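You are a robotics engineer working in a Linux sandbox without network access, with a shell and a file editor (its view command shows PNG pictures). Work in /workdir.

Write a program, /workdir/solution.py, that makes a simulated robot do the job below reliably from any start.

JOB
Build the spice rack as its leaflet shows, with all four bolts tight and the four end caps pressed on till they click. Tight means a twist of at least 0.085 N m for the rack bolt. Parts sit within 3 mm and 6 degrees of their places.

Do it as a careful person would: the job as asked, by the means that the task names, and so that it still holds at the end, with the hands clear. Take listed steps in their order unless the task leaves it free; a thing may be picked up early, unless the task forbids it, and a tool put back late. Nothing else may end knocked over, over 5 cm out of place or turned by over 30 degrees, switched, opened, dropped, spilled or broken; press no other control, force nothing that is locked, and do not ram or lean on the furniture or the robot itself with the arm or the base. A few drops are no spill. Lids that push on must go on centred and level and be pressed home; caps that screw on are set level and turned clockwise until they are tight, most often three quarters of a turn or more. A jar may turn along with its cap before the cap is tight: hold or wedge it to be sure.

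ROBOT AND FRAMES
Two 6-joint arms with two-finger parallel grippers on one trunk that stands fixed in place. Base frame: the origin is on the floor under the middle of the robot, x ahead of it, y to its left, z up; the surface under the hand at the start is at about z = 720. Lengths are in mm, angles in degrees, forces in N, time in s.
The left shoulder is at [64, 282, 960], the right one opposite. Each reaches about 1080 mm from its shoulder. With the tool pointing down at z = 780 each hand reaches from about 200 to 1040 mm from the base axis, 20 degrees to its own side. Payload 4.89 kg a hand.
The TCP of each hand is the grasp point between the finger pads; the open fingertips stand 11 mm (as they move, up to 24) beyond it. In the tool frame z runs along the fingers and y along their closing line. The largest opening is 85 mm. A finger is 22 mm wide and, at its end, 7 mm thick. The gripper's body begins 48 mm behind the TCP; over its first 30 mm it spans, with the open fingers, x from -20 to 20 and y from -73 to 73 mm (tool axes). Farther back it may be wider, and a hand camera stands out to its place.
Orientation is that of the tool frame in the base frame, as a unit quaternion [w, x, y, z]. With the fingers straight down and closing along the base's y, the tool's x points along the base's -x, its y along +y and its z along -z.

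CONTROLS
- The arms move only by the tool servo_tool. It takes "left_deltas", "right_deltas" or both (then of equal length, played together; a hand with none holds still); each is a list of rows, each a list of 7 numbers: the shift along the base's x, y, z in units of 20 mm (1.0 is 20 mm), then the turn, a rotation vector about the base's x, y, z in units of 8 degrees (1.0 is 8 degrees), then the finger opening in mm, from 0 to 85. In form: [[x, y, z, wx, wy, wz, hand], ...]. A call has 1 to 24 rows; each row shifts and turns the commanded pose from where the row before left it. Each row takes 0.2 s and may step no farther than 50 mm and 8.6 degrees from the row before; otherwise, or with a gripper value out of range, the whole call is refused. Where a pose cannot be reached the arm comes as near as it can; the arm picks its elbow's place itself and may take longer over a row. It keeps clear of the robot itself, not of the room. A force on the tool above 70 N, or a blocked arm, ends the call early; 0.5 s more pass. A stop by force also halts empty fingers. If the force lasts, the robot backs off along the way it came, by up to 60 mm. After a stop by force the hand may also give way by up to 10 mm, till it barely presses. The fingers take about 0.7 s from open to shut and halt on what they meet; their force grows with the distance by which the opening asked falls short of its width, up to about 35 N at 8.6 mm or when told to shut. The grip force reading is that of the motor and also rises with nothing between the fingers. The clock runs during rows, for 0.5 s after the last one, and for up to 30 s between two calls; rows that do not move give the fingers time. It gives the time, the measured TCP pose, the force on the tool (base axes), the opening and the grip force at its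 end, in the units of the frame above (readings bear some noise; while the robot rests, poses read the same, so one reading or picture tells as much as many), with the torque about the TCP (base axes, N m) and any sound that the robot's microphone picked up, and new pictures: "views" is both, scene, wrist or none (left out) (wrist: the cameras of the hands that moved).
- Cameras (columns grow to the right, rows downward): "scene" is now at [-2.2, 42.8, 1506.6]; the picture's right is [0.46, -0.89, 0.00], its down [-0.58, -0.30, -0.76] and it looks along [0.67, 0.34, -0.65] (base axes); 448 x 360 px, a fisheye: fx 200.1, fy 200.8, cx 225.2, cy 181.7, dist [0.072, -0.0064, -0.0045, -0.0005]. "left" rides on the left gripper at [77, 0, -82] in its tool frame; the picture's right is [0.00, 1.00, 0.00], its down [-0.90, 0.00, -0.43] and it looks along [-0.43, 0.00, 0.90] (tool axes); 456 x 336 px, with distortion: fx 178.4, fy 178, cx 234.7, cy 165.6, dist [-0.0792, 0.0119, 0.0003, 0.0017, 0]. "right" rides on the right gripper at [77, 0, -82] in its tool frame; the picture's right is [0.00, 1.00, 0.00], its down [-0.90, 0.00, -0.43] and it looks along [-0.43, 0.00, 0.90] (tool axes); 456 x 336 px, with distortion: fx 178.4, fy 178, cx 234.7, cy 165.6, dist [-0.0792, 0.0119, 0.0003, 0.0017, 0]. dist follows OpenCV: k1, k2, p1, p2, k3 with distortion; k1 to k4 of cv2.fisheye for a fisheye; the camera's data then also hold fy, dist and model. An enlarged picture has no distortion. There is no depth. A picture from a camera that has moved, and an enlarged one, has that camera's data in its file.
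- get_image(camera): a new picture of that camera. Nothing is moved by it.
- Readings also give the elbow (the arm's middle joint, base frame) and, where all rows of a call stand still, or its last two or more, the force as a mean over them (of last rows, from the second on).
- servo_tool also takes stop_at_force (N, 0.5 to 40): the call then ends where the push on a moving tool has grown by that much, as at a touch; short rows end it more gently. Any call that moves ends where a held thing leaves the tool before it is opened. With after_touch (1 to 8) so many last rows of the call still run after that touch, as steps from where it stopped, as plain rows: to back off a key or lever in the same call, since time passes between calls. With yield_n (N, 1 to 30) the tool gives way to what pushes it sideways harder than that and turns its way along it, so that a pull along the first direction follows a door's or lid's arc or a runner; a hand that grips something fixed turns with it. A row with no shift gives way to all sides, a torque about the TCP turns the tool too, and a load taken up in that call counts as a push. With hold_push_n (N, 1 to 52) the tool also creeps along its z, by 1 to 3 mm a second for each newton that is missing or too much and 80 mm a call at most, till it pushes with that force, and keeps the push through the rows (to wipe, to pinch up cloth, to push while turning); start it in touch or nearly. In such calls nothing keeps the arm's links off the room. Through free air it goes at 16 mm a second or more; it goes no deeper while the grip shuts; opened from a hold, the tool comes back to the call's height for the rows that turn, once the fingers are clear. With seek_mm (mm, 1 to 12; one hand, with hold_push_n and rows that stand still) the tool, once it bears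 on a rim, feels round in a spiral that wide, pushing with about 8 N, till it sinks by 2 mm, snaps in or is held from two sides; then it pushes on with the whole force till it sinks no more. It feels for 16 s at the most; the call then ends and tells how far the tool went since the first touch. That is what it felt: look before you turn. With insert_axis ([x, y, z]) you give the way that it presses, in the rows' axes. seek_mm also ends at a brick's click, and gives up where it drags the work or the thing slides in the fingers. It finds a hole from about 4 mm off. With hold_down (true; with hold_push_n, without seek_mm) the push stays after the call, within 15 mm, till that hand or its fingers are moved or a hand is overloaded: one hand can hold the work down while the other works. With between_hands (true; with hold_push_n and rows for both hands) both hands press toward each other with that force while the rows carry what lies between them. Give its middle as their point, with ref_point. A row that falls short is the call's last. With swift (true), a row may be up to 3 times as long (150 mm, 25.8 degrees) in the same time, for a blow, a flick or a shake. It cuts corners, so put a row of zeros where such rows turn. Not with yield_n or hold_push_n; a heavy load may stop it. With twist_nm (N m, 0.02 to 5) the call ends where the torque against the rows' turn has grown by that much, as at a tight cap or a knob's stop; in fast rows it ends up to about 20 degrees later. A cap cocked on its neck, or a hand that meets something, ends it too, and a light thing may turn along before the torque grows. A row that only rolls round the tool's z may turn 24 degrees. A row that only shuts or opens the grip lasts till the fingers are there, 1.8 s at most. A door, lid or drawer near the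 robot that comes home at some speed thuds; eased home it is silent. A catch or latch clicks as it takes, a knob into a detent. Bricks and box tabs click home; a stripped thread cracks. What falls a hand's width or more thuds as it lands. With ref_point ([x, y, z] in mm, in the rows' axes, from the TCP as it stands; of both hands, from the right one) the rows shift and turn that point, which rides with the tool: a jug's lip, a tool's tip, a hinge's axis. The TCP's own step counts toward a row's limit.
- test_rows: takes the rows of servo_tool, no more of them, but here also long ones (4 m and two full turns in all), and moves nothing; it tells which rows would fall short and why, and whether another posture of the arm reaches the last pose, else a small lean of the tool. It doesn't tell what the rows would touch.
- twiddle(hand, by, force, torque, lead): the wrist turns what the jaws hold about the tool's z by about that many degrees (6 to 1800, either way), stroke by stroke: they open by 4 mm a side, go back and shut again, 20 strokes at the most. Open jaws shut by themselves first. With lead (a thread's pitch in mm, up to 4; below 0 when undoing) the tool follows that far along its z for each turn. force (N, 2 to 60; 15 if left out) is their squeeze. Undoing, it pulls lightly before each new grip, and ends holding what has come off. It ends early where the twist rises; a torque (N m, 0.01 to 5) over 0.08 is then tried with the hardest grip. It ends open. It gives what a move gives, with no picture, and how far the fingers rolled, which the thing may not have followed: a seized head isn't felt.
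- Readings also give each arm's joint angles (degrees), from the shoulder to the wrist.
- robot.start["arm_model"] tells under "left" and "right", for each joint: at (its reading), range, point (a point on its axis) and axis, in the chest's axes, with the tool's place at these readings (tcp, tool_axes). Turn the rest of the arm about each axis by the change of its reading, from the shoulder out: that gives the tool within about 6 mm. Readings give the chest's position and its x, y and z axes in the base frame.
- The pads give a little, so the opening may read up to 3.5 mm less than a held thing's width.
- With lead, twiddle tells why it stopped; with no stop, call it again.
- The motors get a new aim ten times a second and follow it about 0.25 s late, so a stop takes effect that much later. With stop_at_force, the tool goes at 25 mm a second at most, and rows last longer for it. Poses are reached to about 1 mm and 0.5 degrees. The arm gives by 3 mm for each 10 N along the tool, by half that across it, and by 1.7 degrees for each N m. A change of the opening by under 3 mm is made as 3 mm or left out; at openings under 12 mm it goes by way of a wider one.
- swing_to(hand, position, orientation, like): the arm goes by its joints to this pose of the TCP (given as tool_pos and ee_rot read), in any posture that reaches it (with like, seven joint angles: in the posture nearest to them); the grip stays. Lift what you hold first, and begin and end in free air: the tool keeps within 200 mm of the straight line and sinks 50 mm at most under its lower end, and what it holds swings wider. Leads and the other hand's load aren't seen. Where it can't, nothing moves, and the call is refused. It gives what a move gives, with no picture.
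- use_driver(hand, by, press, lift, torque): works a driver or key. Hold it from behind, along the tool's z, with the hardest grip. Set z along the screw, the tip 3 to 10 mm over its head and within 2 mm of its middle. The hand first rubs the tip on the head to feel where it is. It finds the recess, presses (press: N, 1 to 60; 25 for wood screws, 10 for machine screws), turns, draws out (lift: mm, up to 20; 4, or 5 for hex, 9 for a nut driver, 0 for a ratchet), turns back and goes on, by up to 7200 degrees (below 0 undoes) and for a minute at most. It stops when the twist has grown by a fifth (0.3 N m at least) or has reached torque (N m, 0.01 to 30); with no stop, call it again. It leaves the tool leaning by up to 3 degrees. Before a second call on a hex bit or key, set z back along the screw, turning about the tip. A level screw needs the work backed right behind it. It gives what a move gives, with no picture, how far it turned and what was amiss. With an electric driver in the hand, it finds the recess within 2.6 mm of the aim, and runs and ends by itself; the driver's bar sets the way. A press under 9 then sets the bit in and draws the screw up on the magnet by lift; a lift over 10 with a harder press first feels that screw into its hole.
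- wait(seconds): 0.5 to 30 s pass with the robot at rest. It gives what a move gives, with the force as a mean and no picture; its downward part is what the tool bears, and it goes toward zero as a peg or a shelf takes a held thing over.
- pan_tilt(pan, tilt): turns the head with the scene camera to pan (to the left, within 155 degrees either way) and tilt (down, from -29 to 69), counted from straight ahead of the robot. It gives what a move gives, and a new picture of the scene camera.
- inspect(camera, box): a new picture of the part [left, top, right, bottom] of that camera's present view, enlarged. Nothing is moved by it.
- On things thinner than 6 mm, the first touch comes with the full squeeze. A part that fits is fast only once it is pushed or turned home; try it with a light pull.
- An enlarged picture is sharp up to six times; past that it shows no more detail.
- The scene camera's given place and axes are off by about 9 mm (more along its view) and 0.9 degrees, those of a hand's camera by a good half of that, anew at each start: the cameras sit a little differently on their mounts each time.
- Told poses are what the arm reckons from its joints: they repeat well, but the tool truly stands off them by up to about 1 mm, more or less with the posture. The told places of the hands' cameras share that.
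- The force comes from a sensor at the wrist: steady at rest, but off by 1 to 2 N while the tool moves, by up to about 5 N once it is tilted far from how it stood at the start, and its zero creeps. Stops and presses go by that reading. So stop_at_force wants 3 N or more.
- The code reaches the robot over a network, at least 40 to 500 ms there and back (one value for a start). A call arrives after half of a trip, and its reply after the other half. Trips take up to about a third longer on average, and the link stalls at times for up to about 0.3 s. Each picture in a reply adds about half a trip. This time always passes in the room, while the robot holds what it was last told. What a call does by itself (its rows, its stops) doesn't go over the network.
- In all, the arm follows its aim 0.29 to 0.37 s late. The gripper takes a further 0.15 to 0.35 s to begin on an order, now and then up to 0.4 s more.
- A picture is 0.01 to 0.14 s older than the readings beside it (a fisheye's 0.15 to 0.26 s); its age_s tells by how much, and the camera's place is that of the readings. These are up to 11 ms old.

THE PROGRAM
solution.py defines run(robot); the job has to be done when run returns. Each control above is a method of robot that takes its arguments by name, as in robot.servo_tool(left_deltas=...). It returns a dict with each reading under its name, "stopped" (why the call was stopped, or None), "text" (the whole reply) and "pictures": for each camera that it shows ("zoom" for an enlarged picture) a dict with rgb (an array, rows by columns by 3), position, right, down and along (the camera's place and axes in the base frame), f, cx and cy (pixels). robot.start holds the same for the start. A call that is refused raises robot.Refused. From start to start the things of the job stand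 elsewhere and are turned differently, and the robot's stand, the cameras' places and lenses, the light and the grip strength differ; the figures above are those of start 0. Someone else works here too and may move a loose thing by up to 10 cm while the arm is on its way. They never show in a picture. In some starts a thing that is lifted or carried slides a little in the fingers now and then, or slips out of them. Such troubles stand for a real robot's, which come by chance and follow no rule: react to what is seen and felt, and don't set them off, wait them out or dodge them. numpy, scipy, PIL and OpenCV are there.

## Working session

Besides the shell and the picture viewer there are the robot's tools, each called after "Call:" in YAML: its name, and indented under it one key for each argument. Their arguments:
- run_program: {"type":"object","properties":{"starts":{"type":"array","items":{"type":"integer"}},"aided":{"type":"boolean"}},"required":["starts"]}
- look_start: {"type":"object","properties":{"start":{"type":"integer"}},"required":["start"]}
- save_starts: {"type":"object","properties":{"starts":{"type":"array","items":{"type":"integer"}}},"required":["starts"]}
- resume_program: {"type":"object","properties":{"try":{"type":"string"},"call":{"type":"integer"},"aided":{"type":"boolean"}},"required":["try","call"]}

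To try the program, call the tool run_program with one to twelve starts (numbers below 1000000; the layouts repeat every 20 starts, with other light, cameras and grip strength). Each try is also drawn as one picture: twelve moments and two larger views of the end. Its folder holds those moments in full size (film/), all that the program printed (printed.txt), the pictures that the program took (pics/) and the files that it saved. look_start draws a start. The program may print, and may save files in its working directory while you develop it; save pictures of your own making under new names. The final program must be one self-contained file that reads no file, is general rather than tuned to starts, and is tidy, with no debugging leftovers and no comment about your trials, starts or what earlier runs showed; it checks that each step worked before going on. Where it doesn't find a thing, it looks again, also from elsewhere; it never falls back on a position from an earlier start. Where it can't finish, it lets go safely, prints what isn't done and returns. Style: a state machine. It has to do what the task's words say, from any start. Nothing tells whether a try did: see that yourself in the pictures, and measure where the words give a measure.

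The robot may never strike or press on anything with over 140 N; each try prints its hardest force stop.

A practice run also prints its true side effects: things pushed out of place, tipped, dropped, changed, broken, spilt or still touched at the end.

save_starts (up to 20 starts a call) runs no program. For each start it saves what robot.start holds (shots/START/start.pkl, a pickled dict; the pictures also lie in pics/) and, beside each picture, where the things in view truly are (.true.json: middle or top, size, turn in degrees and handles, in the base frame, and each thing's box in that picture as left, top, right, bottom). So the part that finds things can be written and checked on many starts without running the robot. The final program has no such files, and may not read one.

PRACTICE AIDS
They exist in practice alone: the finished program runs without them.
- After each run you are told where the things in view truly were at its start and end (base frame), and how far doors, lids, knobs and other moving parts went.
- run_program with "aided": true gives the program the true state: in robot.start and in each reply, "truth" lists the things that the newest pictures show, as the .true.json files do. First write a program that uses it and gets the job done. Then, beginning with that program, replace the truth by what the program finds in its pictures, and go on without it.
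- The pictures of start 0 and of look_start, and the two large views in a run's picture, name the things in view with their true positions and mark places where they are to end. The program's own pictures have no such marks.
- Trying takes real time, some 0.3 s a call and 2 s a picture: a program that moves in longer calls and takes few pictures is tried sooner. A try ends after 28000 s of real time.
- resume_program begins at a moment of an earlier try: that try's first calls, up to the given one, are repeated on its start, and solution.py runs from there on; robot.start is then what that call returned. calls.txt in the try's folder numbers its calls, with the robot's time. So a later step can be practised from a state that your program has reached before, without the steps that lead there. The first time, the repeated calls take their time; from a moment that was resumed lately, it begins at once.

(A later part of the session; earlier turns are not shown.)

```bash
cd /workdir && cat src/3_arms.py src/4_kit.py
```

```text
# ---------------------------------------------------------------- arms

class Links:
    """The lengths of an arm, taken from its model, to tell how far it has to stretch."""

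    def __init__(self, start, side):
        model = start["arm_model"][side]
        point, axis, tcp = np.array(model["point"]), np.array(model["axis"]), np.array(model["tcp"])
        across = axis[1]

        def in_plane(v):
            return float(np.linalg.norm(v - across * (v @ across)))

        self.shoulder = point[0] + start["chest position"]
        self.span = in_plane(point[3] - point[1]) + in_plane(point[4] - point[3])
        self.offset = float((point[5] - point[0]) @ across)
        self.wrist = abs(float((tcp - point[5]) @ axis[5]))
        self.hand = abs(float((tcp - point[5]) @ axis[6]))

    def wrist_joints(self, pose):
        """The middles of the three wrist joints at this tool pose, from the hand back."""
        centre = pose((0, 0, -self.hand))
        x, y, _ = centre - self.shoulder
        pan = math.atan2(y, x) - math.asin(self.offset / max(math.hypot(x, y), abs(self.offset)))
        across = np.array([-math.sin(pan), math.cos(pan), 0])
        x, y, z = pose.rot[:, 2]
        forward = np.array([-z * across[1], z * across[0], x * across[1] - y * across[0]])
        bend = centre - self.wrist * forward / np.linalg.norm(forward)
        return np.array([centre, bend, bend - self.offset * across])

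    def roll(self, pose):
        """The turn of the last joint at this tool pose, when it is reached from yaw 0."""
        centre, bend, _ = self.wrist_joints(pose)
        x, y, _ = (bend - centre) @ pose.rot
        return wrap(pose.yaw - math.degrees(math.atan2(y, x))) - pose.yaw

    def slack(self, pose):
        """How many mm the arm could stretch beyond this tool pose."""
        return self.span - float(np.linalg.norm(self.wrist_joints(pose)[-1] - self.shoulder))


@functools.cache
def hand_points(opening):
    """Points on the outside of the hand in the tool frame; those behind the fingers stand off a little."""
    half = opening / 2
    back, along_x, along_y = np.array([
        (0, 11, half + 7), (7, 11, half + 7), (8, 11, half + 13.5), (38, 11, half + 13.5), (45, 16, half + 30),
        (65, 23, 50 + opening / 4), (95, 26, 71 + opening / 10), (115, 34, 71), (135, 46, 51), (220, 55, 55)]).T
    points = []
    for depth in (0, 4, 7, *range(8, 220, 6)):
        x, y = np.interp(depth, back, along_x), np.interp(depth, back, along_y)
        z = tip_reach(opening) - depth
        across = np.linspace(half if depth < 45 else 0, y, 3 if depth < 45 else 7)
        for side in (-1, 1):
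            points += [(u, side * y, z) for u in np.linspace(-x, x, 5)]
            points += [(u, side * v, z) for u in (-x, x) for v in across[:-1]]
    camera = itertools.product(np.linspace(30, 105, 7), np.linspace(-28, 28, 5), (-68, -90, -112))
    return np.array([*points, *camera])


class Arm:
    """One arm with its gripper and camera. Heights count from the kit's board, as this arm feels it."""

    def __init__(self, robot, side):
        self.robot, self.side = robot, side
        self.reply = robot.start
        self.links = Links(robot.start, side)
        self.lens = robot.start["pictures"][side]
        self.level = BOARD_HEIGHT
        self.mount = np.zeros(6)
        self.calibrated = False
        self.tones = {"dark": -0.8, "wood": 0.0, "teal": 0.0}  # of the bare board in this camera
        self.clicks = 0
        self.camera = self.pose.inverse() @ camera_pose(self.lens).shifted(z=-self.level)
        self.aim = self.pose
        self.grip = min(85.0, self.read("opening"))

    def read(self, name):
        return self.reply[f"{self.side}_{name}"]

    @property
    def pose(self):
        w, x, y, z = self.read("ee_rot")
        return Pose(self.read("tool_pos"), Rotation.from_quat([x, y, z, w]).as_matrix()).shifted(z=-self.level)

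    def slack(self, pose):
        return self.links.slack(pose.shifted(z=self.level))

    def wrist_joints(self, pose):
        return self.links.wrist_joints(pose.shifted(z=self.level)) - (0, 0, self.level)

    def outward(self, point):
        way = (point - self.links.shoulder) * (1, 1, 0)
        return way / np.linalg.norm(way)

    def leaning(self, pose, pivot, slack=20.0):
        """The pose, leant about the pivot as far as the arm needs to reach it."""
        axis = np.cross(self.outward(pose.pos), (0, 0, 1))
        for angle in range(0, 41, 2):
            leant = pose.turned(pivot, axis * angle)
            if self.slack(leant) >= slack:
                return leant
        raise OutOfReach(f"the {self.side} arm does not reach {np.round(pose.pos)}")

    def drawn_in(self, pose):
        """The pose, drawn toward the shoulder as far as the arm needs to reach it."""
        for length in range(0, 400, 4):
            nearer = pose.shifted(*-length * self.outward(pose.pos))
            if self.slack(nearer) >= 3:
                return nearer
        raise OutOfReach(f"the {self.side} arm does not reach {np.round(pose.pos)}")

    def play(self, poses, **options):
        """Go through these poses, one a row. Gives the reason of a stop, or None."""
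        for first in range(0, len(poses), 24):
            rows = []
            for pose in poses[first:first + 24]:
                rows.append([*(pose.pos - self.aim.pos) / 20, *turn_vector(pose.rot @ self.aim.rot.T) / 8, self.grip])
                self.aim = pose
            self.reply = self.robot.servo_tool(**{f"{self.side}_deltas": np.array(rows).tolist()}, **options)
            self.clicks += bool(re.search("heard:.*(snap|click)", self.reply["text"]))
            if stop := self.reply["stopped"]:
                self.aim = self.pose
                if "left the tool" in stop:
                    raise Slipped("the part left the fingers")
                return stop
        return None

    def line(self, targets, step):
        """Poses along straight lines; the wrist turns through yaw 0, never through 180."""
        poses, last = [], self.aim
        for target in targets:
            ends = [np.r_[p.pos, p.yaw, turn_vector(hand_at(0, 0, 0, p.yaw).rot.T @ p.rot)] for p in (last, target)]
            change = ends[1] - ends[0]
            turning = abs(change[3]) + np.linalg.norm(change[4:])
            count = max(1, math.ceil(np.linalg.norm(change[:3]) / step), math.ceil(turning / 8))
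            for k in range(1, count + 1):
                v = ends[0] + change * k / count
                poses.append(self.drawn_in(Pose(v[:3], hand_at(0, 0, 0, v[3]).rot @ turn(v[4:]))))
            last = target
        return poses

    def move(self, *targets, step=40.0):
        """A move through free air."""
        for _ in range(2):
            poses = self.line(targets, step)
            if stop := self.play(poses + poses[-1:]):
                raise Trouble(f"a move was cut short: {stop}")
            if np.linalg.norm(self.pose.pos - targets[-1].pos) < 3:
                return
            self.aim, targets = self.pose, targets[-1:]
        raise Trouble(f"the {self.side} arm did not get to {np.round(targets[-1].pos)}")

    def travel(self, target, height):
        """Up to the height, across and down to the target."""
        above = [self.drawn_in(p.at_height(height)) for p in (self.aim, target) if p.pos[2] < height - 1]
        self.move(*above, target)

    def settle(self, target, within=0.4, lever=0.0):
        """Come down to the target anew till the readings agree; the arm ignores very small orders."""
        trim = np.zeros(3)
        for _ in range(4):
            miss = (target.pos - self.pose.pos) * (1, 1, 0)
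            twist = math.radians(abs(wrap(target.yaw - self.pose.yaw)))
            if np.linalg.norm(miss) <= within and twist * lever <= 1.3 * within:
                break
            trim += 0.5 * miss
            aim = target.shifted(*trim)
            self.move(Pose(aim.pos + (0, 0, 3), turn([0, 0, 1.2 if lever else 0]) @ aim.rot), aim)

        self.grip = opening
        self.play([self.aim])
        return self.read("opening")

    def feel_down(self, z, force=4.0, step=1.5, way=np.array([0, 0, 1])):
        """Go slowly down to this height; true if something pushed back by that force on the way."""
        end = self.aim.shifted(*way * (z - self.aim.pos[2]) / way[2])
        return self.play(self.line([end], step), stop_at_force=force) is not None

    def twiddle(self, **options):
        self.reply = self.robot.twiddle(hand=self.side, **options)
        self.aim, self.grip = self.pose, min(85.0, self.read("opening"))
        return self.reply

    def look(self, points, margin):
        """An enlarged picture of the region around these points."""
        around = np.reshape(points, (-1, 1, 3)) + plane_grid(margin, margin, margin).reshape(-1, 3)
        local = (self.pose @ self.camera @ nudge(self.mount)).inverse()(around.reshape(-1, 3))
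        flat = np.clip(local[:, :2] / np.maximum(local[:, 2:], 1.0), -1.6, 1.6)
        r2, (k1, k2) = (flat ** 2).sum(1, keepdims=True), self.lens["dist"][:2]
        pixels = (self.lens["cx"], self.lens["cy"]) + self.lens["f"] * flat * (1 + k1 * r2 + k2 * r2 ** 2)
        size = np.array(self.lens["rgb"].shape[1::-1])
        low, high = np.clip(pixels.min(0), 0, size), np.clip(pixels.max(0), 0, size)
        extent = size * np.clip(((high - low) / size).max(), 1 / 6, 1)
        low = np.clip((low + high - extent) / 2, 0, size - extent)
        box = [int(round(v)) for v in (*low, *(low + extent))]
        hand = hand_points(round(self.read("opening")))
        fingers = [self.pose(hand[(side * hand[:, 1] > 5) & (hand[:, 2] > -50)]) for side in (-1, 1)]
        return View(self.robot.inspect(camera=self.side, box=box)["pictures"]["zoom"], self.level, self.mount, fingers)


# ---------------------------------------------------------------- the kit
# The rack's frame lies on the board under the middle of the base, with y along the rack.
# A part's frame lies in the middle of its top, with x along it and y along the fingers' closing line.

PIN = Spot("light", 1, 0, 2.9, 5.5)
HOLE = Spot("wood", -1, 0, 3.5, 6.5)
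RING = Spot("light", 1, 4.0, 5.5, 8.0)
HEAD = Spot("light", 1, 0, 4.8, 8.0)


@dataclass(eq=False)
class Rest:
    """One way in which a part can lie."""
    roll: float        # about its x axis
    height: float      # of its origin over what it lies on
    period: int        # turn about the vertical after which it looks the same
    outline: list
    use: str = "bare"  # "held" or "pegged" in its holder, "bare" on the board, on the lower "slats", or to "tip" over

    def pose(self):
        """The part over the point on which it lies."""
        rot = turn([self.roll, 0, 0])
        x, y, _ = rot @ middle_of(self.outline)
        return Pose((-x, -y, self.height), rot)


@dataclass(eq=False)
class Grasp:
    tool: Pose         # in the part's frame
    width: float
    opening: float     # of the fingers as they come down
    cost: float = 0.0
    rough: bool = False  # the part may turn in the fingers, so that this only does for moving it aside

    @property
    def least(self):
        """The opening that is read at least while the part is held."""
        return 3.0 if self.rough else self.width - 3.5


@dataclass(eq=False)
class Kind:
    """What is known of one sort of part; lengths are in its own frame."""
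    name: str
    look: str          # the channel in which it is high
    boxes: list        # the room that it takes
    rests: list        # the first is that in its holder
    on_rack: list      # its outline against the dark rack
    in_hand: list      # and as the camera sees it in the fingers,
    shown: list        # round these points
    entry: float       # height over its seat at which it can first touch
    leeway: float      # height over its seat up to which it may be let go
    lever: float       # distance of its fitting ends from the middle
    alike: list        # turns that leave it the same
    grasps: list       # of the upright part
    rescues: list = field(default_factory=list)  # grasps that turn it from one rest to another
    twins: list = field(default_factory=list)    # roll, pitch and heading by which it may be mistaken from afar
    pins: list = field(default_factory=list)     # boxes of the steel pins that stand on it
    drop: float = 0.0  # height from which a rescue lets it slide into its holder

    @property
    def long(self):
        return self.lever > 60

    @property
    def small(self):
        return self.lever < 30

    def points(self):
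        return np.concatenate([lattice(box, 9) for box in self.boxes])

    def centre(self):
        return self.points.mean(0)

    def core(self):
        """Some points well within the part."""
        points = np.concatenate([lattice(box - 0.4 * np.ptp(box, axis=0).min() * np.sign(box - box.mean(0)) / 2, 7)
                                 for box in self.boxes])
        return np.random.default_rng(0).permutation(points)[:160]


def yaws(step):
    return [Pose(yaw=angle) for angle in range(0, 360, step)]


def grasps(width, openings, *tools):
    return [Grasp(tool, width, opening, 20 * k) for k, opening in enumerate(openings) for tool in tools]


def from_above(width, openings, depth, leans, shifts=(0,)):
    """Grasps with the lower corner of the fingertips at the depth; the first opening and shift are preferred."""
    found = []
    for lean, shift in itertools.product(leans, shifts):
        tool = tips_at(shift + np.clip(0.3 * lean, -4, 4), 0, 11 * math.sin(math.radians(abs(lean))) - depth, lean)
        for grasp in grasps(width, openings, tool @ Pose((0, 0, tip_reach(0) - tip_reach(width)))):
            found.append(replace(grasp, cost=grasp.cost + 0.4 * abs(shift - shifts[0])))
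    return found


def pinches(kind, pose):
    """Rough grasps from all sides on a small part that lies at this pose, the surest first."""
    corners, core, found = pose(corners_of(kind.rests[1].outline)), pose(kind.core), []
    for turned, lean in itertools.product(yaws(15), (0, 20, 40)):
        local = turned.inverse()(corners)
        low, high = local.min(0), local.max(0)
        (x, y, _), width = (low + high) / 2, high[1] - low[1]
        for shift, z in itertools.product(range(-15, 16, 3), (low[2] + 1, high[2] - 7)):
            tool = turned @ tips_at(x + shift, y, z + 11 * math.sin(math.radians(lean)), lean)
            across, _, depth = tool.inverse()(core).T
            if (covered := np.mean((abs(across) < 11) & (depth < tip_reach(0)))) > 0.2:
                cost = 50 - 25 * covered + width + 0.3 * (lean + abs(shift))
                found.append(Grasp(pose.inverse() @ tool, width, width + 3.5, cost, rough=True))
    return sorted(found, key=lambda grasp: grasp.cost)


def attitudes(period):
    """All ways in which a small part may lie, roughly; upright, it looks the same after a turn by the period."""
    return [(roll, 0, heading) for roll in (0, 50, 85, 120, 180) for heading in range(0, 360 if roll % 180 else period, 30)]


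def rod_piece(radius, start, end):
    return Solid(circles((radius, start), (radius, end))[:, [2, 0, 1]], "glint")


ROLLS = [(roll, 0, 0) for roll in range(0, 360, 30)]
SLAT_BODY = [Solid(rounded(108, 9, 14, 0.8), "wood")]
SLAT_HOLES = [disc(x, 0, 0, 3.5, -1) for x in (-90, 90)]
SLAT = Kind("slat", "wood", [block(108, 9, (-14, 0))],
            [Rest(0, 14, 180, SLAT_BODY + SLAT_HOLES), Rest(90, 9, 180, SLAT_BODY, "tip")],
            SLAT_BODY, SLAT_BODY, shown=[(-108, 0, 0), (-50, 0, 0)], entry=11, leeway=5.5, lever=90, alike=yaws(180),
            grasps=from_above(18, (27, 22), 7, range(-16, 1, 4), (-6, -45, 45, -85, 85)),
            twins=ROLLS)

FRAME_RINGS = [(-18, 0, 0), (18, 0, 0)]
FRAME_TOPS = RING.solids(FRAME_RINGS)
FRAME_BARS = [block(41, 9.25, (-18, 0)), block(41, 9.25, (-82, -64))]
FRAME_POSTS = [block(9.25, 9.25, (-122, 23)) + (x, 0, 0) for x in (-50, 50)]
FRAME_PRONGS = [block(2.9, 9.25, (23, 38)) + (x, 0, 0) for x in (-56.35, -43.65, 43.65, 56.35)]
FRAME_BODY = [Solid(box, "dark") for box in FRAME_BARS + FRAME_POSTS + FRAME_PRONGS]
FRAME_FLAT_GRASPS = [replace(grasp, tool=Pose((x, 9.25, z), turn([-90, 0, 0])) @ turned @ grasp.tool)
                     for x, z, first in ((0, -9, 0), (0, -73, 0), (-50, -41, 1), (50, -41, 1))
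                     for turned in yaws(90)[first::2] for grasp in from_above(18.5, (30,), 15, (0, 20, -20))]
FRAME = Kind("side frame", "dark", FRAME_BARS + [block(9.25, 9.25, (-122, 38)) + (x, 0, 0) for x in (-50, 50)],
             [Rest(0, 122, 180, FRAME_TOPS, "pegged"), Rest(0, 122, 180, FRAME_BODY + FRAME_TOPS),
              Rest(90, 9.25, 360, FRAME_BODY, "slats")],
             FRAME_TOPS, FRAME_TOPS, shown=[(18, 0, 0), (-50, 0, 38)], entry=22, leeway=6, lever=50,
             alike=yaws(180), twins=[(0, 0, 0), (0, 180, 0)], grasps=from_above(18.5, (36,), 17, range(-24, 25, 3)),
             rescues=grasps(18.5, (32, 24), *(Pose((x, 0, 0), yaw=90) @ tips_at(side * depth, 0, 19, side * lean)
                                              for x in (-50, 50) for side in (-1, 1)
                                              for depth, lean in ((2.5, 60), (0.2, 45)))) + FRAME_FLAT_GRASPS)

SHELF_PINS = [(x, y, 15.3) for x in (-90, 90) for y in (-17, 17)]
SHELF_TOPS = [disc(*pin, 2.7, 1) for pin in SHELF_PINS]
SHELF_BOXES = [block(148.5, 39.5, (-9, 0)), block(121, (-39.5, -36.5), (0, 12)), block(121, (36.5, 39.5), (0, 12))]
SHELF_BODY = [Solid(box, "dark") for box in SHELF_BOXES]
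SHELF = Kind("upper shelf", "dark", SHELF_BOXES, [Rest(0, 9, 180, SHELF_TOPS, "held"), Rest(0, 9, 180, SHELF_BODY + SHELF_TOPS)],
             SHELF_TOPS, SHELF_TOPS, shown=SHELF_PINS[:2], entry=44, leeway=6, lever=135, alike=yaws(180),
             twins=[(0, 0, 0), (180, 0, 0)], pins=[block(3, 3, (-15, 0)) + pin for pin in SHELF_PINS],
             grasps=from_above(79, (85,), 2, range(-12, 1, 4), (0, -45, 45)))

BOLT_BODY = [Solid(circles((5, 0), (5, -6)), "glint"), Solid(circles((3, -6), (3, -16.5), (2.5, -17)), "glint")]
BOLT = Kind("bolt", "glint", [block(5, 5, (-6, 0)), block(3, 3, (-17, -6))],
            [Rest(0, 6, 1, [Solid(circles((4.8, 0)), "wood", -1)], "held"), Rest(77, 6.2, 360, BOLT_BODY),
             Rest(180, 0, 1, BOLT_BODY[::-1], "tip")],
            [disc(0, 0, 0, 4.7, 1)], [disc(0, 0, 0, 4.7, 1), disc(0, 0, 0, 3.0, -1)], shown=[(0, 0, 0), (0, 0, -17)],
            entry=5.5, leeway=1.2, lever=0, alike=yaws(15), twins=attitudes(1), drop=6.5,
            grasps=from_above(10, (18, 14), 5.2, range(0, 19, 3)),
            rescues=grasps(10, (20, 14), tips_at(-5.2, 0, -7.05, 25), tips_at(4.4, 0, -4, 77), tips_at(-4.4, 0, -4, -77)))

ROD_COLLARS = [rod_piece(6, 120.3 * end, 124.5 * end) for end in (-1, 1)]
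ROD_ENDS = ROD_COLLARS + [rod_piece(3, a * end, b * end) for a, b in ((70, 119), (126, 144.5)) for end in (-1, 1)]
ROD = Kind("guard rod", "glint", [block(144.5, 3, 3), block((-124.5, -120.3), 6, 6), block((120.3, 124.5), 6, 6)],
           [Rest(0, 6, 180, ROD_ENDS, "held"), Rest(0, 6, 180, [rod_piece(3, -144.5, 144.5), *ROD_COLLARS])],
           ROD_ENDS, ROD_ENDS, shown=[(-140, 0, 0), (-100, 0, 0)], entry=18, leeway=4.5, lever=130,
           alike=[flip @ Pose(rot=turn([roll, 0, 0])) for flip in yaws(180) for roll in range(-25, 26, 5)],
           twins=ROLLS, grasps=from_above(6, (15, 12), 5, [0], (-30, 0, 30, -60, 60)),
           rescues=from_above(6, (15, 12), 5, [0], (-107, 107)))

CAP_TOP = [Solid(rounded(9.25, 9.25, 11.6, 1.5), "teal")]
CAP_BODY = CAP_TOP + [Solid(np.r_[block(7, 7, (-16.5, -11.6)), block(5.6, 5.6, (-19, -18))], "teal")]
CAP = Kind("end cap", "teal", [block(9.25, 9.25, (-19, 0))],
           [Rest(0, 11.6, 90, CAP_TOP, "held"), Rest(0, 19, 90, CAP_BODY), Rest(90, 9.25, 360, CAP_BODY),
            Rest(180, 0, 90, CAP_BODY)],
           CAP_TOP, CAP_TOP, shown=[(0, 0, 0), (0, 0, -19)], entry=6, leeway=3, lever=10, alike=yaws(90), twins=attitudes(90), drop=2.5,
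           grasps=from_above(18.5, (29, 23), 8.5, range(-21, 22, 3)),
           rescues=grasps(18.5, (29, 23), tips_at(-1.5, 0, -8, 30), tips_at(1.5, 0, -7, -150), tips_at(5, 0, -5.8, 90),
                          tips_at(-5, 0, -5.8, -90), tips_at(0, 0, -3, 180)))

# Where the board holds the parts; each is searched for round there before it is taken.
STOCK = [*((SLAT, Pose((-165 + 36 * k, 295, 20), yaw=90)) for k in range(5)),
         *((FRAME, Pose((72, y, 122))) for y in (260, 350)),
         (SHELF, Pose((-140, 0, 17), yaw=90)),
         *((BOLT, Pose((-160 + 35 * k, -365, 22))) for k in range(4)),
         *((ROD, Pose((-20, y, 19))) for y in (-200, -240)),
         *((CAP, Pose((-155 + 48 * k, -302, 22))) for k in range(4))]
BOARD = block((-190, 148), 418, (-15, 0))
FIXTURES = {
    "plain": [BOARD, block(1000, 1000, (-80, -15)),                                              # table
              block((170, 400), 270, (0, 100)), block((210, 400), 270, (0, 330))],               # leaflet
    "dark": [block(65, 150, (0, 8)), *(block(2, 121, (0, 20)) + (x, 0, 0) for x in (-63, 63))],  # base
    "wood": [*(block(4.5, 90, (0, 14)) + (x, 0, 0) for x in (-71.5, 71.5)),                      # holders
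             *(block(40, 5, (0, 14)) + (0, y, 0) for y in (-157, 157)),
             *(block((-183, -3), 5, (0, 6)) + (0, y, 0) for y in (245, 345)),
             *(block((-183, -97), 6, (0, 8)) + (0, y, 0) for y in (-60, 60)),
             *(block(7, 7, (0, 14)) + (x, y, 0) for x in (22, 122) for y in (260, 350)),
             *(block(4, (-255, -187), (0, 22)) + (x, 0, 0) for x in (-110, 70)),
             block((-178, -40), (-378, -353), (0, 16)), block((-174, 5), (-318, -287), (0, 10.4)),
             block((50, 90), (-353, -317), (0, 45)), block((58, 82), (-368, -302), (45, 102))]}  # hex key
BOLT_TRAVEL, CAP_TRAVEL = 5.6, 1.3


@dataclass
class Job:
    """One thing to do: an action on a part of a kind at a seat, and the marks by which the rack is found for it."""
    action: str
    kind: Kind
    seat: Pose
    spot: Spot
    marks: list


def leaflet():
    """The jobs in the leaflet's order; within a step, the seats farthest from the stock come first."""
    lower, upper = (34, 0, -34), (17, -17)
    ends = (135, -135)

    def pairs(xs, y, z):
        return [(x, side * y, z) for x in xs for side in (-1, 1)]

    jobs = [Job("fit", SLAT, Pose((x, 0, 27), yaw=90), PIN, pairs(lower[k:], 90, 23.3)) for k, x in enumerate(lower)]
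    jobs += [Job("fit", FRAME, Pose((0, y, 130)), HOLE, pairs(lower, 90, 27)) for y in ends[::-1]]
    jobs += [Job("fit", SHELF, Pose((0, 0, 133), yaw=90), RING, pairs((18, -18), 135, 130))]
    for action in ("fit", "tighten"):
        jobs += [Job(action, BOLT, Pose((x, y, 139 + BOLT_TRAVEL)), PIN, pairs(upper, 90, 148.3))
                 for y in ends for x in (18, -18)]
    jobs += [Job("fit", SLAT, Pose((x, 0, 152), yaw=90), PIN, pairs(upper[k:], 90, 148.3)) for k, x in enumerate(upper)]
    jobs += [Job("fit", ROD, Pose((x, 0, 156), yaw=90), HEAD, pairs((18, -18), 135, 139)) for x in (50, -50)]
    for y in ends:
        jobs += [Job(action, CAP, Pose((x, y, 179.6 + CAP_TRAVEL)), HEAD, [(18, y, 139), (-18, y, 139)])
                 for action in ("fit", "press") for x in (50, -50)]
    return jobs


def board_pattern(points):
    """How dark and how wooden the full board is at these points of the rack's frame."""
    def covers(pose, box):
        local = pose.inverse()(points)[..., :2]
        return np.all((local > box[0, :2]) & (local < box[-1, :2]), -1)

    dark = covers(Pose(), block(65, 150, 0)) | covers(Pose((-140, 0, 0)), block(40, 149, 0))
    wood = covers(Pose((-83, -302, 0)), block(92, 15, 0)) | covers(Pose((-108, -365, 0)), block(70, 13, 0))
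    for kind, pose in STOCK:
        if kind is SLAT:
            wood |= covers(pose, block(108, 11, 0))
    return dark.astype(np.float32), wood.astype(np.float32), covers(Pose((-20, 0, 0)), block(170, 420, 0))


def find_board(view):
    """The rack's frame as the head camera sees it, and how well the picture matches."""
    cell, middle = 5.0, Pose((700, 0, 0))
    grid = middle(plane_grid(700, 900, cell)) + (0, 0, 14)
    light, wood = view.sample("light", grid), view.sample("wood", grid)
    best = (-1.0, middle)
    for angle in range(-30, 31, 2):
        dark, wooden, window = board_pattern(Pose(yaw=-angle)(plane_grid(380, 480, cell)))
        offset, score = peak((likeness(light, -dark, window) + likeness(wood, wooden, window)) / 2)
        if score > best[0]:
            best = (score, middle @ Pose((*offset * cell, 0), yaw=angle))
    return best[1], best[0]
```

```bash
cd /workdir && cat src/5_bench.py
```

```text
# ---------------------------------------------------------------- the bench

@dataclass(eq=False)
class Part:
    kind: Kind
    pose: Pose
    rest: Rest
    home: Pose             # its place in its holder
    seat: Pose = None      # in the rack, once it is fitted
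    state: str = "stock"   # "stock", "astray", "missing" (to be searched for) or "lost"
    failed: list = field(default_factory=list)  # poses of the tool that did not get hold of it
    shifts: int = 0        # how often it was to be drawn or put aside

    @property
    def lying(self):
        """The part over the point on which it lies; a small one at its present slant."""
        if not self.kind.small:
            return self.rest.pose
        pose = Pose(rot=angles_turn(self.pose.angles * (1, 1, 0)))
        x, y, _ = pose(self.kind.centre)
        return pose.shifted(-x, -y, -pose(corners_of(self.kind.rests[1].outline))[:, 2].min())

    def failures(self, tool):
        """How much speaks against taking it with the tool at this pose."""
        changes = [other.inverse() @ tool for other in self.failed]
        return sum(1 + (np.linalg.norm(change.pos) < 20) * (1 + (np.trace(change.rot) > 2.9)) for change in changes)


@dataclass
class Plan:
    """An arm's way with a part: the grasp, and the part's pose at the start and the goal as that grasp counts it."""
    arm: Arm
    part: Part
    grasp: Grasp
    start: Pose
    goal: Pose
    rest: Rest = None      # at the goal, if that is not the part's seat


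class Bench:
    """Where the board, the rack and the parts are known to be, and the ways of moving the parts among them."""

    def __init__(self, pose):
        self.board = self.rack = pose
        self.aligned = False
        self.parts = [Part(kind, pose @ place, kind.rests[0], pose @ place) for kind, place in STOCK]

    def move_board(self, pose):
        for part in self.parts:
            part.pose = part.home = pose @ self.board.inverse() @ part.home
        self.board = self.rack = pose

    def place_of(self, part):
        return self.rack @ part.seat if part.seat else part.pose

    def loose(self, kind, *states):
        return [part for part in self.parts if part.kind is kind and not part.seat and part.state in states]

    def known(self, without):
        return [part for part in self.parts if part is not without and part.state in ("stock", "astray")]

    def taken(self, part, pose):
        """Whether another part of this kind is known to lie there, or a long one along the same line."""
        middle, half = middle_of(part.kind.on_rack), part.kind.lever * part.kind.long
        ends = pose(middle + [(-half, 0, 0), (half, 0, 0)])
        for place in (self.place_of(other) for other in self.known(part) if other.kind is part.kind):
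            along, across, up = Pose(place(middle), yaw=place.heading).inverse()(ends).T
            if abs(along.mean()) < half + 8 and np.abs(across).max() < 8 and abs(up.mean()) < 60:
                return True
        return False

    def in_rack(self, part):
        """Whether some of the part is over the rack's base."""
        return bool(np.all(np.abs(self.rack.inverse()(part.pose(part.kind.points))[:, :2]) < (65, 150), 1).any())

    def things(self, without):
        """Pose, boxes and look of each known thing."""
        parts = self.known(without)
        return [*((self.board, boxes, look) for look, boxes in FIXTURES.items()),
                *((self.place_of(part), part.kind.boxes, part.kind.look) for part in parts),
                *((self.place_of(part), part.kind.pins, "glint") for part in parts if part.kind.pins)]

    def distances(self, points, without=None):
        """The distance of each point from the known things; below zero within them."""
        least = np.full(len(points), math.inf)
        for pose, boxes, _ in self.things(without):
            x, y, z = pose.inverse()(points).T
            for (x0, y0, z0), *_, (x1, y1, z1) in boxes:
                least = np.minimum(least, np.maximum.reduce([x0 - x, x - x1, y0 - y, y - y1, z0 - z, z - z1]))
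        return least

    def distance(self, points, without=None):
        return self.distances(points, without).min()

    def places_round(self, trail):
        """Places from which the table and the fitted shelf are searched: the trail, then the nearest to it first."""
        grid = [place for place in self.board(lattice(block((-160, 230), 455, 0), 130))
                if self.distance([place + (0, 0, 300)]) > 0]
        if any(part.kind is SHELF and part.seat for part in self.parts):
            grid += [*self.rack([(0, -65, 127), (0, 65, 127)])]
        places = []
        grid.sort(key=lambda place: min(apart(place, point) for point in trail))
        for place in [point * (1, 1, 0) for point in trail] + grid:
            if all(np.linalg.norm(place - other) > 40 for other in places):
                places.append(place)
        return places

    def locate(self, part, views, tones, middle, reach):
        """Where within reach of the middle something new shows that may be the part: poses of its centre."""
        kind = part.kind
        scenery = [(pose(box), look) for pose, boxes, look in self.things(part) for box in boxes if look != "plain"]
        scenery.sort(key=lambda piece: piece[0][:, 2].max())
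        for view in views:
            view.discount(kind.look, scenery, self.board(lattice(BOARD * (1, 1, 0), 6)), tones, middle)
        if len(views) < 2:
            return []
        if kind.small:
            size = kind.grasps[0].width
            blobs = find_blobs(views, middle, reach, size, lambda points: abs(self.distances(points, part) - 10) < 8)
            return [Pose(point) for point in itertools.islice(blobs, 3)]
        boxes = [box + 3 * np.sign(box - box.mean(0)) * (kind is ROD) for box in kind.boxes]
        bounds = [*((v - reach, v + reach) for v in middle[:2]), (-10, 210), (-20, 200), (-50, 50), (-200, 200)]
        region = fit_region(views, boxes - kind.centre, kind.core - kind.centre, bounds)
        return [region.pose] if region.share > 0.1 else []

    def identify(self, part, views, centre):
        """The best fit of the part to these views, of the ways in which it may lie round its centre, with its rest."""
        kind, starts = part.kind, []
        holes = [other.home.pos for other in self.parts if other.kind is kind]
        sunk = kind.small and (centre.pos[2] > 120 or any(np.linalg.norm(hole - centre.pos) < 14 for hole in holes))
        for twin in kind.twins:
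            pose = centre @ Pose(rot=angles_turn(twin)) @ Pose(-kind.centre)
            rest = min(reversed(kind.rests), key=lambda rest: abs(rest.roll - pose.angles[0]))
            if rest.use != "held" and abs(rest.roll - pose.angles[0]) < 50:
                starts.append((pose, rest, rest.outline))
            if sunk and not rest.roll:
                starts.append((pose, kind.rests[0], kind.rests[1].outline[:1]))
        rough = [(fit_outline(views, outline, pose, (4.5, 4.5, 4.5, 0, 0, 0), 0.6), rest, outline)
                 for pose, rest, outline in starts]
        fits = [(0.0, Fit(centre), None)]
        for start, rest, outline in sorted(rough, key=lambda result: -result[0].score)[:6]:
            handicap = 0.15 * (rest.use == "held")
            if kind.small:
                level = start.pose.rolled(kind.centre, rest.roll)
                fit = fit_outline(views, outline, level, (2.5, 2.5, 2.5, 0, 0, 20))
                fits.append((fit.score - handicap, fit, rest))
            fit = fit_outline(views, outline, start.pose, 2 if kind.small else 5)
            fits.append((fit.score - handicap - 0.12, fit, rest))
        return max(fits, key=lambda result: result[0])[1:]

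    def lay_on_ground(self, part, pose, rest):
        """Note that the part lies astray at about this pose; where it is that near to something, it rests on it."""
        if part.kind in (SLAT, ROD):
            pose = pose.rolled(part.kind.centre, rest.roll)
        gap = self.distance([min(pose(corners_of(rest.outline)), key=lambda corner: corner[2])], part)
        part.pose, part.rest, part.state = pose.shifted(z=-gap * (abs(gap) < 2)), rest, "astray"

    def has_room(self, arm, tool, opening, margin, without=None):
        """Whether hand and wrist can come down to this pose."""
        if self.distance(arm.wrist_joints(tool), without) < 65:
            return False
        points = tool(hand_points(round(opening)))
        return all(self.distance(points + back * way_out(tool), without) > margin for back in (0, 20, 45, 80))

    @staticmethod
    @functools.lru_cache(maxsize=50000)
    def holds(arm, kind, pose, grasp):
        """The ways to count the part's pose so that the arm reaches it with this grasp, with costs, cheapest first."""
        found = []
        for alike in kind.alike[:1] if grasp.rough else kind.alike:
            tool = pose @ alike @ grasp.tool
            if tool.tilt > 64 or abs(tool.yaw) > 172 or abs(arm.links.roll(tool)) > 160:
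                continue
            if (slack := arm.slack(tool.shifted(z=kind.entry + 25))) > 4:
                cost = 0.25 * tool.tilt + 0.01 * tool.tilt ** 2 + 0.01 * abs(tool.yaw - 1) + 0.3 * max(0, 25 - slack)
                found.append((cost, pose @ alike))
        return sorted(found, key=lambda hold: hold[0])

    def clear_hold(self, arm, part, holds, grasp, opening):
        """The first of these holds for which the hand has room; without one, an endless cost and None."""
        clear = (hold for hold in holds if self.has_room(arm, hold[1] @ grasp.tool, opening, 0.3, part))
        return next(clear, (math.inf, None))

    def usable(self, part, arms, grasps):
        """The first few dozen of these grasps with which an arm can take the part where it lies."""
        def works(arm, grasp):
            return self.clear_hold(arm, part, self.holds(arm, part.kind, part.pose, grasp), grasp, grasp.opening)[1]

        grasps = sorted(grasps, key=lambda grasp: grasp.cost + 15 * part.failures(part.pose @ grasp.tool))
        return list(itertools.islice((grasp for grasp in grasps if any(works(arm, grasp) for arm in arms)), 48))

    def choose_plan(self, starts, goal, arms, grasps, rest=None):
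        """The least strained way to bring one part from its start to the goal without touching anything, or None.

        The first of the arms is preferred. With a rest, the goal is not the part's seat.
        """
        kind, options = next(iter(starts)).kind, []
        for arm, grasp in itertools.product(arms, grasps):
            ends = self.holds(arm, kind, goal, grasp)
            for part, pose in starts.items() if ends else ():
                if begins := self.holds(arm, kind, pose, grasp):
                    extra = grasp.cost + 15 * part.failures(begins[0][1] @ grasp.tool) + 1.5 * (arm is not arms[0])
                    extra += 0.002 * apart(pose.pos, goal.pos)
                    extra += 0.01 * apart((pose.pos + goal.pos) / 2, arm.links.shoulder)
                    options.append((begins[0][0] + ends[0][0] + extra, extra, arm, part, grasp, begins, ends))
        least, plan = math.inf, None
        for bound, extra, arm, part, grasp, begins, ends in sorted(options, key=lambda option: option[0]):
            if bound >= least:
                break
            start_cost, start = self.clear_hold(arm, part, begins, grasp, grasp.opening)
            goal_cost, end = self.clear_hold(arm, part, ends if start else [], grasp, grasp.width + 5)
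            if start_cost + goal_cost + extra < least:
                least, plan = start_cost + goal_cost + extra, Plan(arm, part, grasp, start, end, rest)
        return plan

    def lay_downs(self, part, rest):
        """Poses in which the part can be laid down in this rest: its holder, and free places, the nearest first."""
        ways = [Pose(yaw=self.board.yaw + angle) @ rest.pose for angle in range(0, rest.period, 45)]
        if rest.use == "held":
            yield part.home.shifted(z=part.kind.drop)
        if rest.use == "slats":
            yield from (way.shifted(*self.rack((0, 20, 27))) for way in ways)
        spots, used = self.board(lattice(block((-150, 120), 390, 0), 30)) if rest.use == "bare" else [], []
        for spot in sorted(spots, key=lambda spot: apart(spot, part.pose.pos)):
            if all(apart(spot, other) > 55 for other in used):
                poses = (way.shifted(*spot) for way in ways)
                if poses := [pose for pose in poses if self.is_free(pose(part.kind.points) * (1, 1, 0), part)]:
                    used.append(spot)
                    yield from poses

    def is_free(self, footprint, part):
        return self.on_board(footprint) and self.distance(footprint + (0, 0, 20), part) > 19

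    def on_board(self, points):
        local = self.board.inverse()(points)[:, :2]
        return bool(np.all((local > BOARD[0, :2]) & (local < BOARD[-1, :2])))

    def rescue_plan(self, part, seat, arms):
        """A way to lay the part down in an earlier rest, or else somewhere from where it can go on; or None."""
        kind, rests = part.kind, part.kind.rests
        grasps = kind.grasps + kind.rescues

        def goals(rest):
            """Places from which the upright part gets to its seat, and one that lies as now to an earlier rest."""
            def leads_on(pose):
                if not rest.roll:
                    return self.choose_plan({part: pose}, seat, arms, kind.grasps)
                onward = (goal for earlier in rests[:rests.index(rest)] for goal in stations(earlier)[:8])
                return rest is not part.rest or any(self.choose_plan({part: pose}, goal, arms, grasps) for goal in onward)

            return list(itertools.islice(filter(leads_on, itertools.islice(self.lay_downs(part, rest), 48)), 16))

        stations = functools.cache(goals)
        usable = self.usable(part, arms, grasps)
        for rest in rests[:rests.index(part.rest) + 1] if usable else ():
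            for goal in stations(rest):
                if plan := self.choose_plan({part: part.pose}, goal, arms, usable, rest):
                    return plan
        usable = self.usable(part, arms, pinches(kind, part.pose)) if kind.small else []
        rest = part.rest if part.rest.use == "bare" else rests[1]
        for goal in stations(rest) if usable else ():
            if plan := self.choose_plan({part: part.pose}, goal @ rest.pose.inverse() @ part.lying, arms, usable, rest):
                return plan
        return None

    def drag_path(self, part, arm):
        """A path for the shut fingertips that draws the part into the open or tips it over, or None."""
        rest, lying, options = part.rest, part.lying, []
        level = part.pose @ lying.inverse()
        corners = lying(corners_of(rest.outline if part.kind.small else rest.outline[:1]))
        top = corners[corners[:, 2] > corners[:, 2].max() - (0.8 if part.kind.small else 0.3)]
        points = part.pose(part.kind.points)
        for heading, (length, lead) in itertools.product(range(0, 360, 45), ((14, 3.5), (28, 1.5))):
            way = Pose(yaw=heading)((1, 0, 0))
            if rest.use == "tip":
                pivot = way * (corners @ way).max()
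                edge = Pose(top.mean(0) + way * ((top - top.mean(0)) @ way).max())
                path = [edge.turned(pivot, np.cross((0, 0, angle), way)).pos + lead * way for angle in range(0, 61, 5)]
                if np.linalg.norm(pivot) > 12:
                    continue
            else:
                path = np.linspace(top.mean(0), top.mean(0) + length * way, length // 2 + 1)
            shift = level.rot @ way * length
            tool = arm.leaning(Pose(level(path[0]), yaw=wrap(level.heading + heading + 90, 180)) @ tips_at(0, 0, 0),
                               level(path[0]), 10)
            tools = [tool.shifted(*level.rot @ (point - path[0])) for point in path]
            low = np.maximum(points, (-math.inf, -math.inf, points[:, 2].min() + 3))
            if all(self.distance(low + shift * share, part) > -1.5 for share in (0.3, 0.6, 1)) and all(
                    self.has_room(arm, tool.shifted(z=5), 0, 1, part) for tool in (tools[0], tools[-1])):
                high = np.maximum(points, (-math.inf, -math.inf, max(points[:, 2].max(), level.pos[2] + 16))) + shift
                room = min(self.distance(high, part), 14) + 20 * self.on_board(high.mean(0, keepdims=True) + shift)
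                options.append((room - 0.05 * length, tools))
        options.sort(key=lambda option: -option[0])
        return options[part.shifts % len(options)][1] if options else None
```

```bash
cd /workdir && sed -n 1,290p src/6_job.py
```

```text
# ---------------------------------------------------------------- the work

CLEAR_HEIGHT = 228.0
APPROACH = 24.0
MOST_ATTEMPTS = 40
TORQUES = (0.14, 0.12, 0.105)
TRIES = [(0, 0, 0), (1, 0, 0), (-1, 0, 0), (0, 1, 0), (0, -1, 0), (0, 0, 1), (0, 0, -1), (2, 0, 0), (-2, 0, 0)]
CALIBRATION_VIEWS = [(40, 0, 170, 0), (0, 30, 170, 90), (0, 0, 75, 90), (20, 80, 75, 0), (77, 0, 75, 0),
                     (20, -80, 75, 0), (0, 0, 75, -90), (0, -30, 170, -90)]


class Builder:
    """The state machine. Each state is a method that returns the next state."""

    def __init__(self, robot):
        self.robot = robot
        self.arms = [Arm(robot, "left"), Arm(robot, "right")]
        self.arm = None      # the one at work
        self.bench = None
        self.jobs = leaflet()
        self.attempts = 0    # at the present job
        self.plan = None
        self.held = None     # the part's pose in the tool's frame
        self.gap = 0.0       # by which the last part was felt to stand over its goal
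        self.trail = []      # where a part was last known to be

    def run(self):
        state = self.find_kit
        while state:
            try:
                state = state()
            except (Trouble, self.robot.Refused) as trouble:
                state = self.after_trouble(trouble)

    @property
    def job(self):
        return self.jobs[0]

    @property
    def seat(self):
        return self.bench.rack @ self.job.seat

    # ------------------------------------------------------------ the arms

    def use(self, arm):
        """Let this arm work, with the other one out of its way."""
        if self.arm not in (None, arm):
            self.park(self.arm)
        self.arm = arm

    def park(self, arm):
        arm.travel(hand_at(380, math.copysign(640, arm.links.shoulder[1]), 315), 315)

    def ready_arms(self):
        """The calibrated arms, the one at work first."""
        return sorted((arm for arm in self.arms if arm.calibrated), key=lambda arm: arm is not self.arm)

    def use_arm_for(self, point):
        self.use(max(self.ready_arms() or [self.arm], key=lambda arm: min(arm.slack(hand_at(*point)), 120)))

    def touch(self, place):
        """Feel for a top with the shut fingertips; gives its height over the place."""
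        arm = self.arm
        tool = arm.leaning(place @ tips_at(0, 0, 0), place.pos, 15)
        arm.grip = 0.0
        arm.travel(tool.shifted(z=40), CLEAR_HEIGHT if apart(arm.aim.pos, tool.pos) > 10 else 0)
        arm.move(tool.shifted(z=14))
        arm.feel_down(tool.pos[2] - 12)
        return arm.pose.pos[2] - tool.pos[2] - 7 * math.sin(math.radians(tool.tilt))

    def gauge(self, place):
        """Touch a top and lift the fingers off it again."""
        gap = self.touch(place)
        self.arm.move(self.arm.aim.shifted(z=40), step=15)
        return gap

    # ------------------------------------------------------------ seeing

    def overlook(self, centre, heading, height):
        """Bring the camera over a point, with the picture's columns along the heading or against it."""
        headings = sorted({wrap(heading), wrap(heading + 180)}, key=abs)
        for rise in range(0, 200, 25):
            for yaw in (yaw for yaw in headings if abs(yaw) < 110):
                tool = self.arm.leaning(Pose(centre, yaw=yaw) @ hand_at(60, 0, height + rise - 82), centre)
                if self.bench.has_room(self.arm, tool, self.arm.grip, 12):
                    return self.arm.travel(tool, CLEAR_HEIGHT)
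        raise OutOfReach("there is no room to look")

    def measure(self, kind, outline, guess, reach, heading=0):
        """Look down on a part that is expected within reach of the guess, a long one's length across the picture."""
        corners, middle = guess(corners_of(outline)), guess(middle_of(outline))
        radius = np.linalg.norm(corners - middle, axis=1).max()
        self.overlook(middle, heading + (guess.heading + 90) * (radius > 60), 135 + 0.45 * radius)
        turns = min(10.0, math.degrees(reach / kind.lever)) if kind.lever else 0
        return fit_outline([self.arm.look(corners, 14)], outline, guess, (reach, reach, 0, 0, 0, turns))

    def survey_rack(self):
        """Measure where the rack stands, by the marks of the present job; true if they were seen."""
        bench, spot, marks = self.bench, self.job.spot, np.array(self.job.marks, float)
        ends = [end for end in (marks[marks[:, 1] < 0], marks[marks[:, 1] > 0]) if len(end)]
        for reach in (0, 25, 110) if bench.aligned else (25, 110):
            rack = bench.rack
            if reach:
                self.overlook(rack(marks.mean(0)), rack.yaw, 200 + reach)
                view = self.arm.look(rack(marks), reach + 10)
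                rack, score = search_pattern(view, spot.solids(marks), rack, reach, reach / 4)[0]
                if score < 0.35:
                    continue
            seen = []
            for end in sorted(ends, key=lambda end: apart(rack(end[0]), self.arm.pose.pos)):
                self.overlook(rack(end.mean(0)), rack.yaw, 140)
                seen.append(spot.sightings(self.arm.look(rack(end), 16), end, rack, 6))
            if all(seen) and sum(map(len, seen)) >= max(2, 0.7 * len(marks)):
                rack, miss = fit_marks(sum(seen, []), rack)
                if miss < 0.8:
                    if not bench.aligned:
                        bench.move_board(rack)
                    bench.rack, bench.aligned = rack, True
                    return True
        return False

    def look_again(self, part):
        """Measure a part of the stock in its holder; one that is not there is missing."""
        fit = self.measure(part.kind, part.kind.rests[0].outline, part.pose, 7)
        if fit.share > 0.6 and not self.bench.taken(part, fit.pose):
            part.pose = part.home = fit.pose
        else:
            part.state, self.trail = "missing", [part.pose.pos]

    def views_round(self, part, points, heading, height):
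        """Pictures of these points from above and from three sides, as far as nothing is in the way."""
        middle = points.mean(0)
        self.use_arm_for(middle)
        arm, arm.grip = self.arm, 85.0
        self.overlook(middle, heading, height)
        top, views = arm.aim, [arm.look(points, 25)]
        aside = 0.6 * ((top @ arm.camera).pos[2] - middle[2])
        for angles in ((100, 70), (0, 30, -30), (-100, -70)):
            for angle in angles:
                tool = arm.leaning(top.shifted(*Pose(yaw=top.yaw + angle)((-aside, 0, 0))), middle)
                sight = np.linspace(middle, (tool @ arm.camera).pos, 30)[2:]
                clear = not part.kind.small or height > 200 or self.bench.distance(sight, part) > 3
                if clear and self.bench.has_room(arm, tool, arm.grip, 12):
                    arm.travel(tool, CLEAR_HEIGHT)
                    views.append(arm.look(points, 25))
                    break
        return views

    def scan(self, part, place):
        """Look from afar for what may be the part round this place; gives poses of its centre."""
        reach, half, height = (85, 85, 220) if part.kind.small else (120, 220, 340)
        middle = place + (0, 0, 15 if part.kind.small else 30)
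        views = self.views_round(part, middle + block(half, half, 0), 0, height)
        return self.bench.locate(part, views, self.arm.tones, middle, reach)

    def examine(self, part, centre):
        """Find out from near by whether the part lies there, and how. True if it does."""
        kind, bench = part.kind, self.bench
        heading, height, reach = (0, 150, 14) if kind.small else (centre.heading + 90, 240, 25)
        views = self.views_round(part, centre(kind.points - kind.centre), heading, height)
        for centre in bench.locate(part, views, self.arm.tones, centre.pos, reach)[:1]:
            fit, rest = bench.identify(part, views, centre)
            if fit.share > (0.55 if kind.look in ("wood", "dark") else 0.74):
                bench.lay_on_ground(part, fit.pose, rest)
                return True
        return False

    def search(self, part, count):
        """Look for a part, a small one first where it was, then at so many places round its trail. True if it is found."""
        with contextlib.suppress(OutOfReach):
            if part.kind.small and len(self.trail) == 1 and self.examine(part, Pose(part.pose(part.kind.centre))):
                return True
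        tried = []
        for place in self.bench.places_round(self.trail)[:count]:
            with contextlib.suppress(OutOfReach):
                for centre in self.scan(part, place):
                    if all(apart(centre.pos, other) > 6 for other in tried):
                        tried += [centre.pos] * part.kind.small
                        if self.examine(part, centre):
                            return True
        return False

    # ------------------------------------------------------------ states: getting ready

    def find_kit(self):
        for arm in self.arms:
            self.park(arm)
        for pan, tilt in ((0, 48), (15, 42), (-15, 42), (0, 58)):
            height, width = self.robot.pan_tilt(pan=pan, tilt=tilt)["pictures"]["scene"]["rgb"].shape[:2]
            box = [round(v) for v in (0.12 * width, 0.22 * height, 0.88 * width, 0.78 * height)]
            view = View(self.robot.inspect(camera="scene", box=box)["pictures"]["zoom"], BOARD_HEIGHT)
            pose, score = find_board(view)
            if score > 0.5:
                self.bench = Bench(pose)
                return self.next_job
        raise Trouble("the kit is not seen")

    def calibrate(self):
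        """Measure how the camera sits on the hand and how high the board is, at the rings of a side frame."""
        arm, bench, rings = self.arm, self.bench, np.array(FRAME_RINGS, float)
        frames = sorted((bench.place_of(part) for part in bench.parts if part.kind is FRAME),
                        key=lambda pose: -arm.slack(hand_at(*pose.pos)))
        guess, seen, values = frames[self.attempts // 4 % 2], [], np.zeros(10)

        def placed(v):
            return guess @ Pose(v[6:9], yaw=v[9])

        def misses(v):
            points = placed(v)(rings)
            return np.concatenate([(View(picture, arm.level, v[:6]).on_level(pixels, points[0, 2]) - points)[:, :2]
                                   for picture, pixels in seen]).ravel()

        def solve(height_weight):
            weights = np.array([0.02, 0.02, 0.02, 0.2, 0.2, 0.2, 0.003, 0.003, height_weight, 0.01])
            v = least_squares(lambda v: np.r_[misses(v), weights * v], values, loss="soft_l1", f_scale=0.3).x
            arm.mount = v[:6]
            return v

        arm.grip, arm.mount = 85.0, np.zeros(6)
        for x, y, z, yaw in CALIBRATION_VIEWS:
            pose = placed(values)
            arm.travel(arm.leaning(pose @ hand_at(x, y, z, yaw), pose.pos), 0 if seen else CLEAR_HEIGHT)
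            reach = (44 if self.attempts < 7 else 90, 25, 12)[min(len(seen), 2)]
            view = arm.look(pose(rings), reach + 8)
            found, _ = max((search_pattern(view, FRAME.on_rack, pose.shifted(z=dz), reach, 6)[0]
                            for dz in range(-12, 13, 4)), key=lambda result: result[1])
            pairs = RING.sightings(view, rings, found)
            if len(pairs) == 2:
                seen.append((view.picture, view.project([point for _, point in pairs])))
                values = solve(0.02)
            elif not seen:
                raise Trouble("the side frame is not seen")
        if len(seen) < len(CALIBRATION_VIEWS) - 1 or np.abs(misses(values)).max() > 1.5:
            raise Trouble("the pictures of the side frame do not agree")
        arm.grip = 10.0
        top = placed(values) @ tips_at(0, 0, 0)
        arm.move(top.shifted(z=70), top.shifted(z=14))
        if not arm.feel_down(top.pos[2] - 20):
            raise Trouble("the side frame is not felt")
        felt = arm.pose.pos[2] - tip_reach(0) - guess.pos[2]
        arm.move(top.shifted(z=70), step=20)
        arm.level += felt
        arm.aim = arm.aim.shifted(z=-felt)
        values[8] = 0
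        shift = placed(solve(100.0)).pos - guess.pos
        if not bench.aligned:
            bench.move_board(bench.board.shifted(*shift[:2]))
        arm.calibrated, self.attempts = True, 0
        return self.next_job

    def next_job(self):
        self.attempts += 1
        if not self.jobs or self.attempts > MOST_ATTEMPTS:
            return self.finish
        for arm in self.arms if self.job.kind is SHELF else self.arms[:1]:
            if not arm.calibrated:
                self.use(arm)
                return self.calibrate
        if self.job.action == "fit":
            if any(part.seat is self.job.seat for part in self.bench.parts):
                return self.check_seat
            return self.find_missing if self.bench.loose(self.job.kind, "missing") else self.choose_way
        self.use(max(self.arms, key=lambda arm: arm.slack(hand_at(*self.seat.pos))))
        self.arm.grip = self.job.kind.grasps[0].opening
        if not self.survey_rack():
            raise Trouble("the rack is not seen")
        return self.tighten if self.job.action == "tighten" else self.press

    def job_done(self):
        self.jobs.pop(0)
        self.attempts = 0
        return self.next_job

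    # ------------------------------------------------------------ states: fitting a part

    def choose_way(self):
        """Parts that have gone astray are used first, since they may be in the way."""
        bench, kind, arms = self.bench, self.job.kind, self.ready_arms()
        astray, stock = bench.loose(kind, "astray"), bench.loose(kind, "stock")
        if not astray and not stock:
            return self.find_lost

        def plans():
            for part in astray:
                if (part.rest.use != "tip" or part.shifts % 2) and len(part.failed) < 3 * (part.shifts + 1):
                    yield bench.choose_plan({part: part.pose}, self.seat, arms, kind.grasps)
                    yield bench.rescue_plan(part, self.seat, arms)
            if stock and not any(bench.in_rack(part) and part.shifts < 3 for part in astray):
                yield bench.choose_plan({part: part.pose for part in stock}, self.seat, arms, kind.grasps)
```

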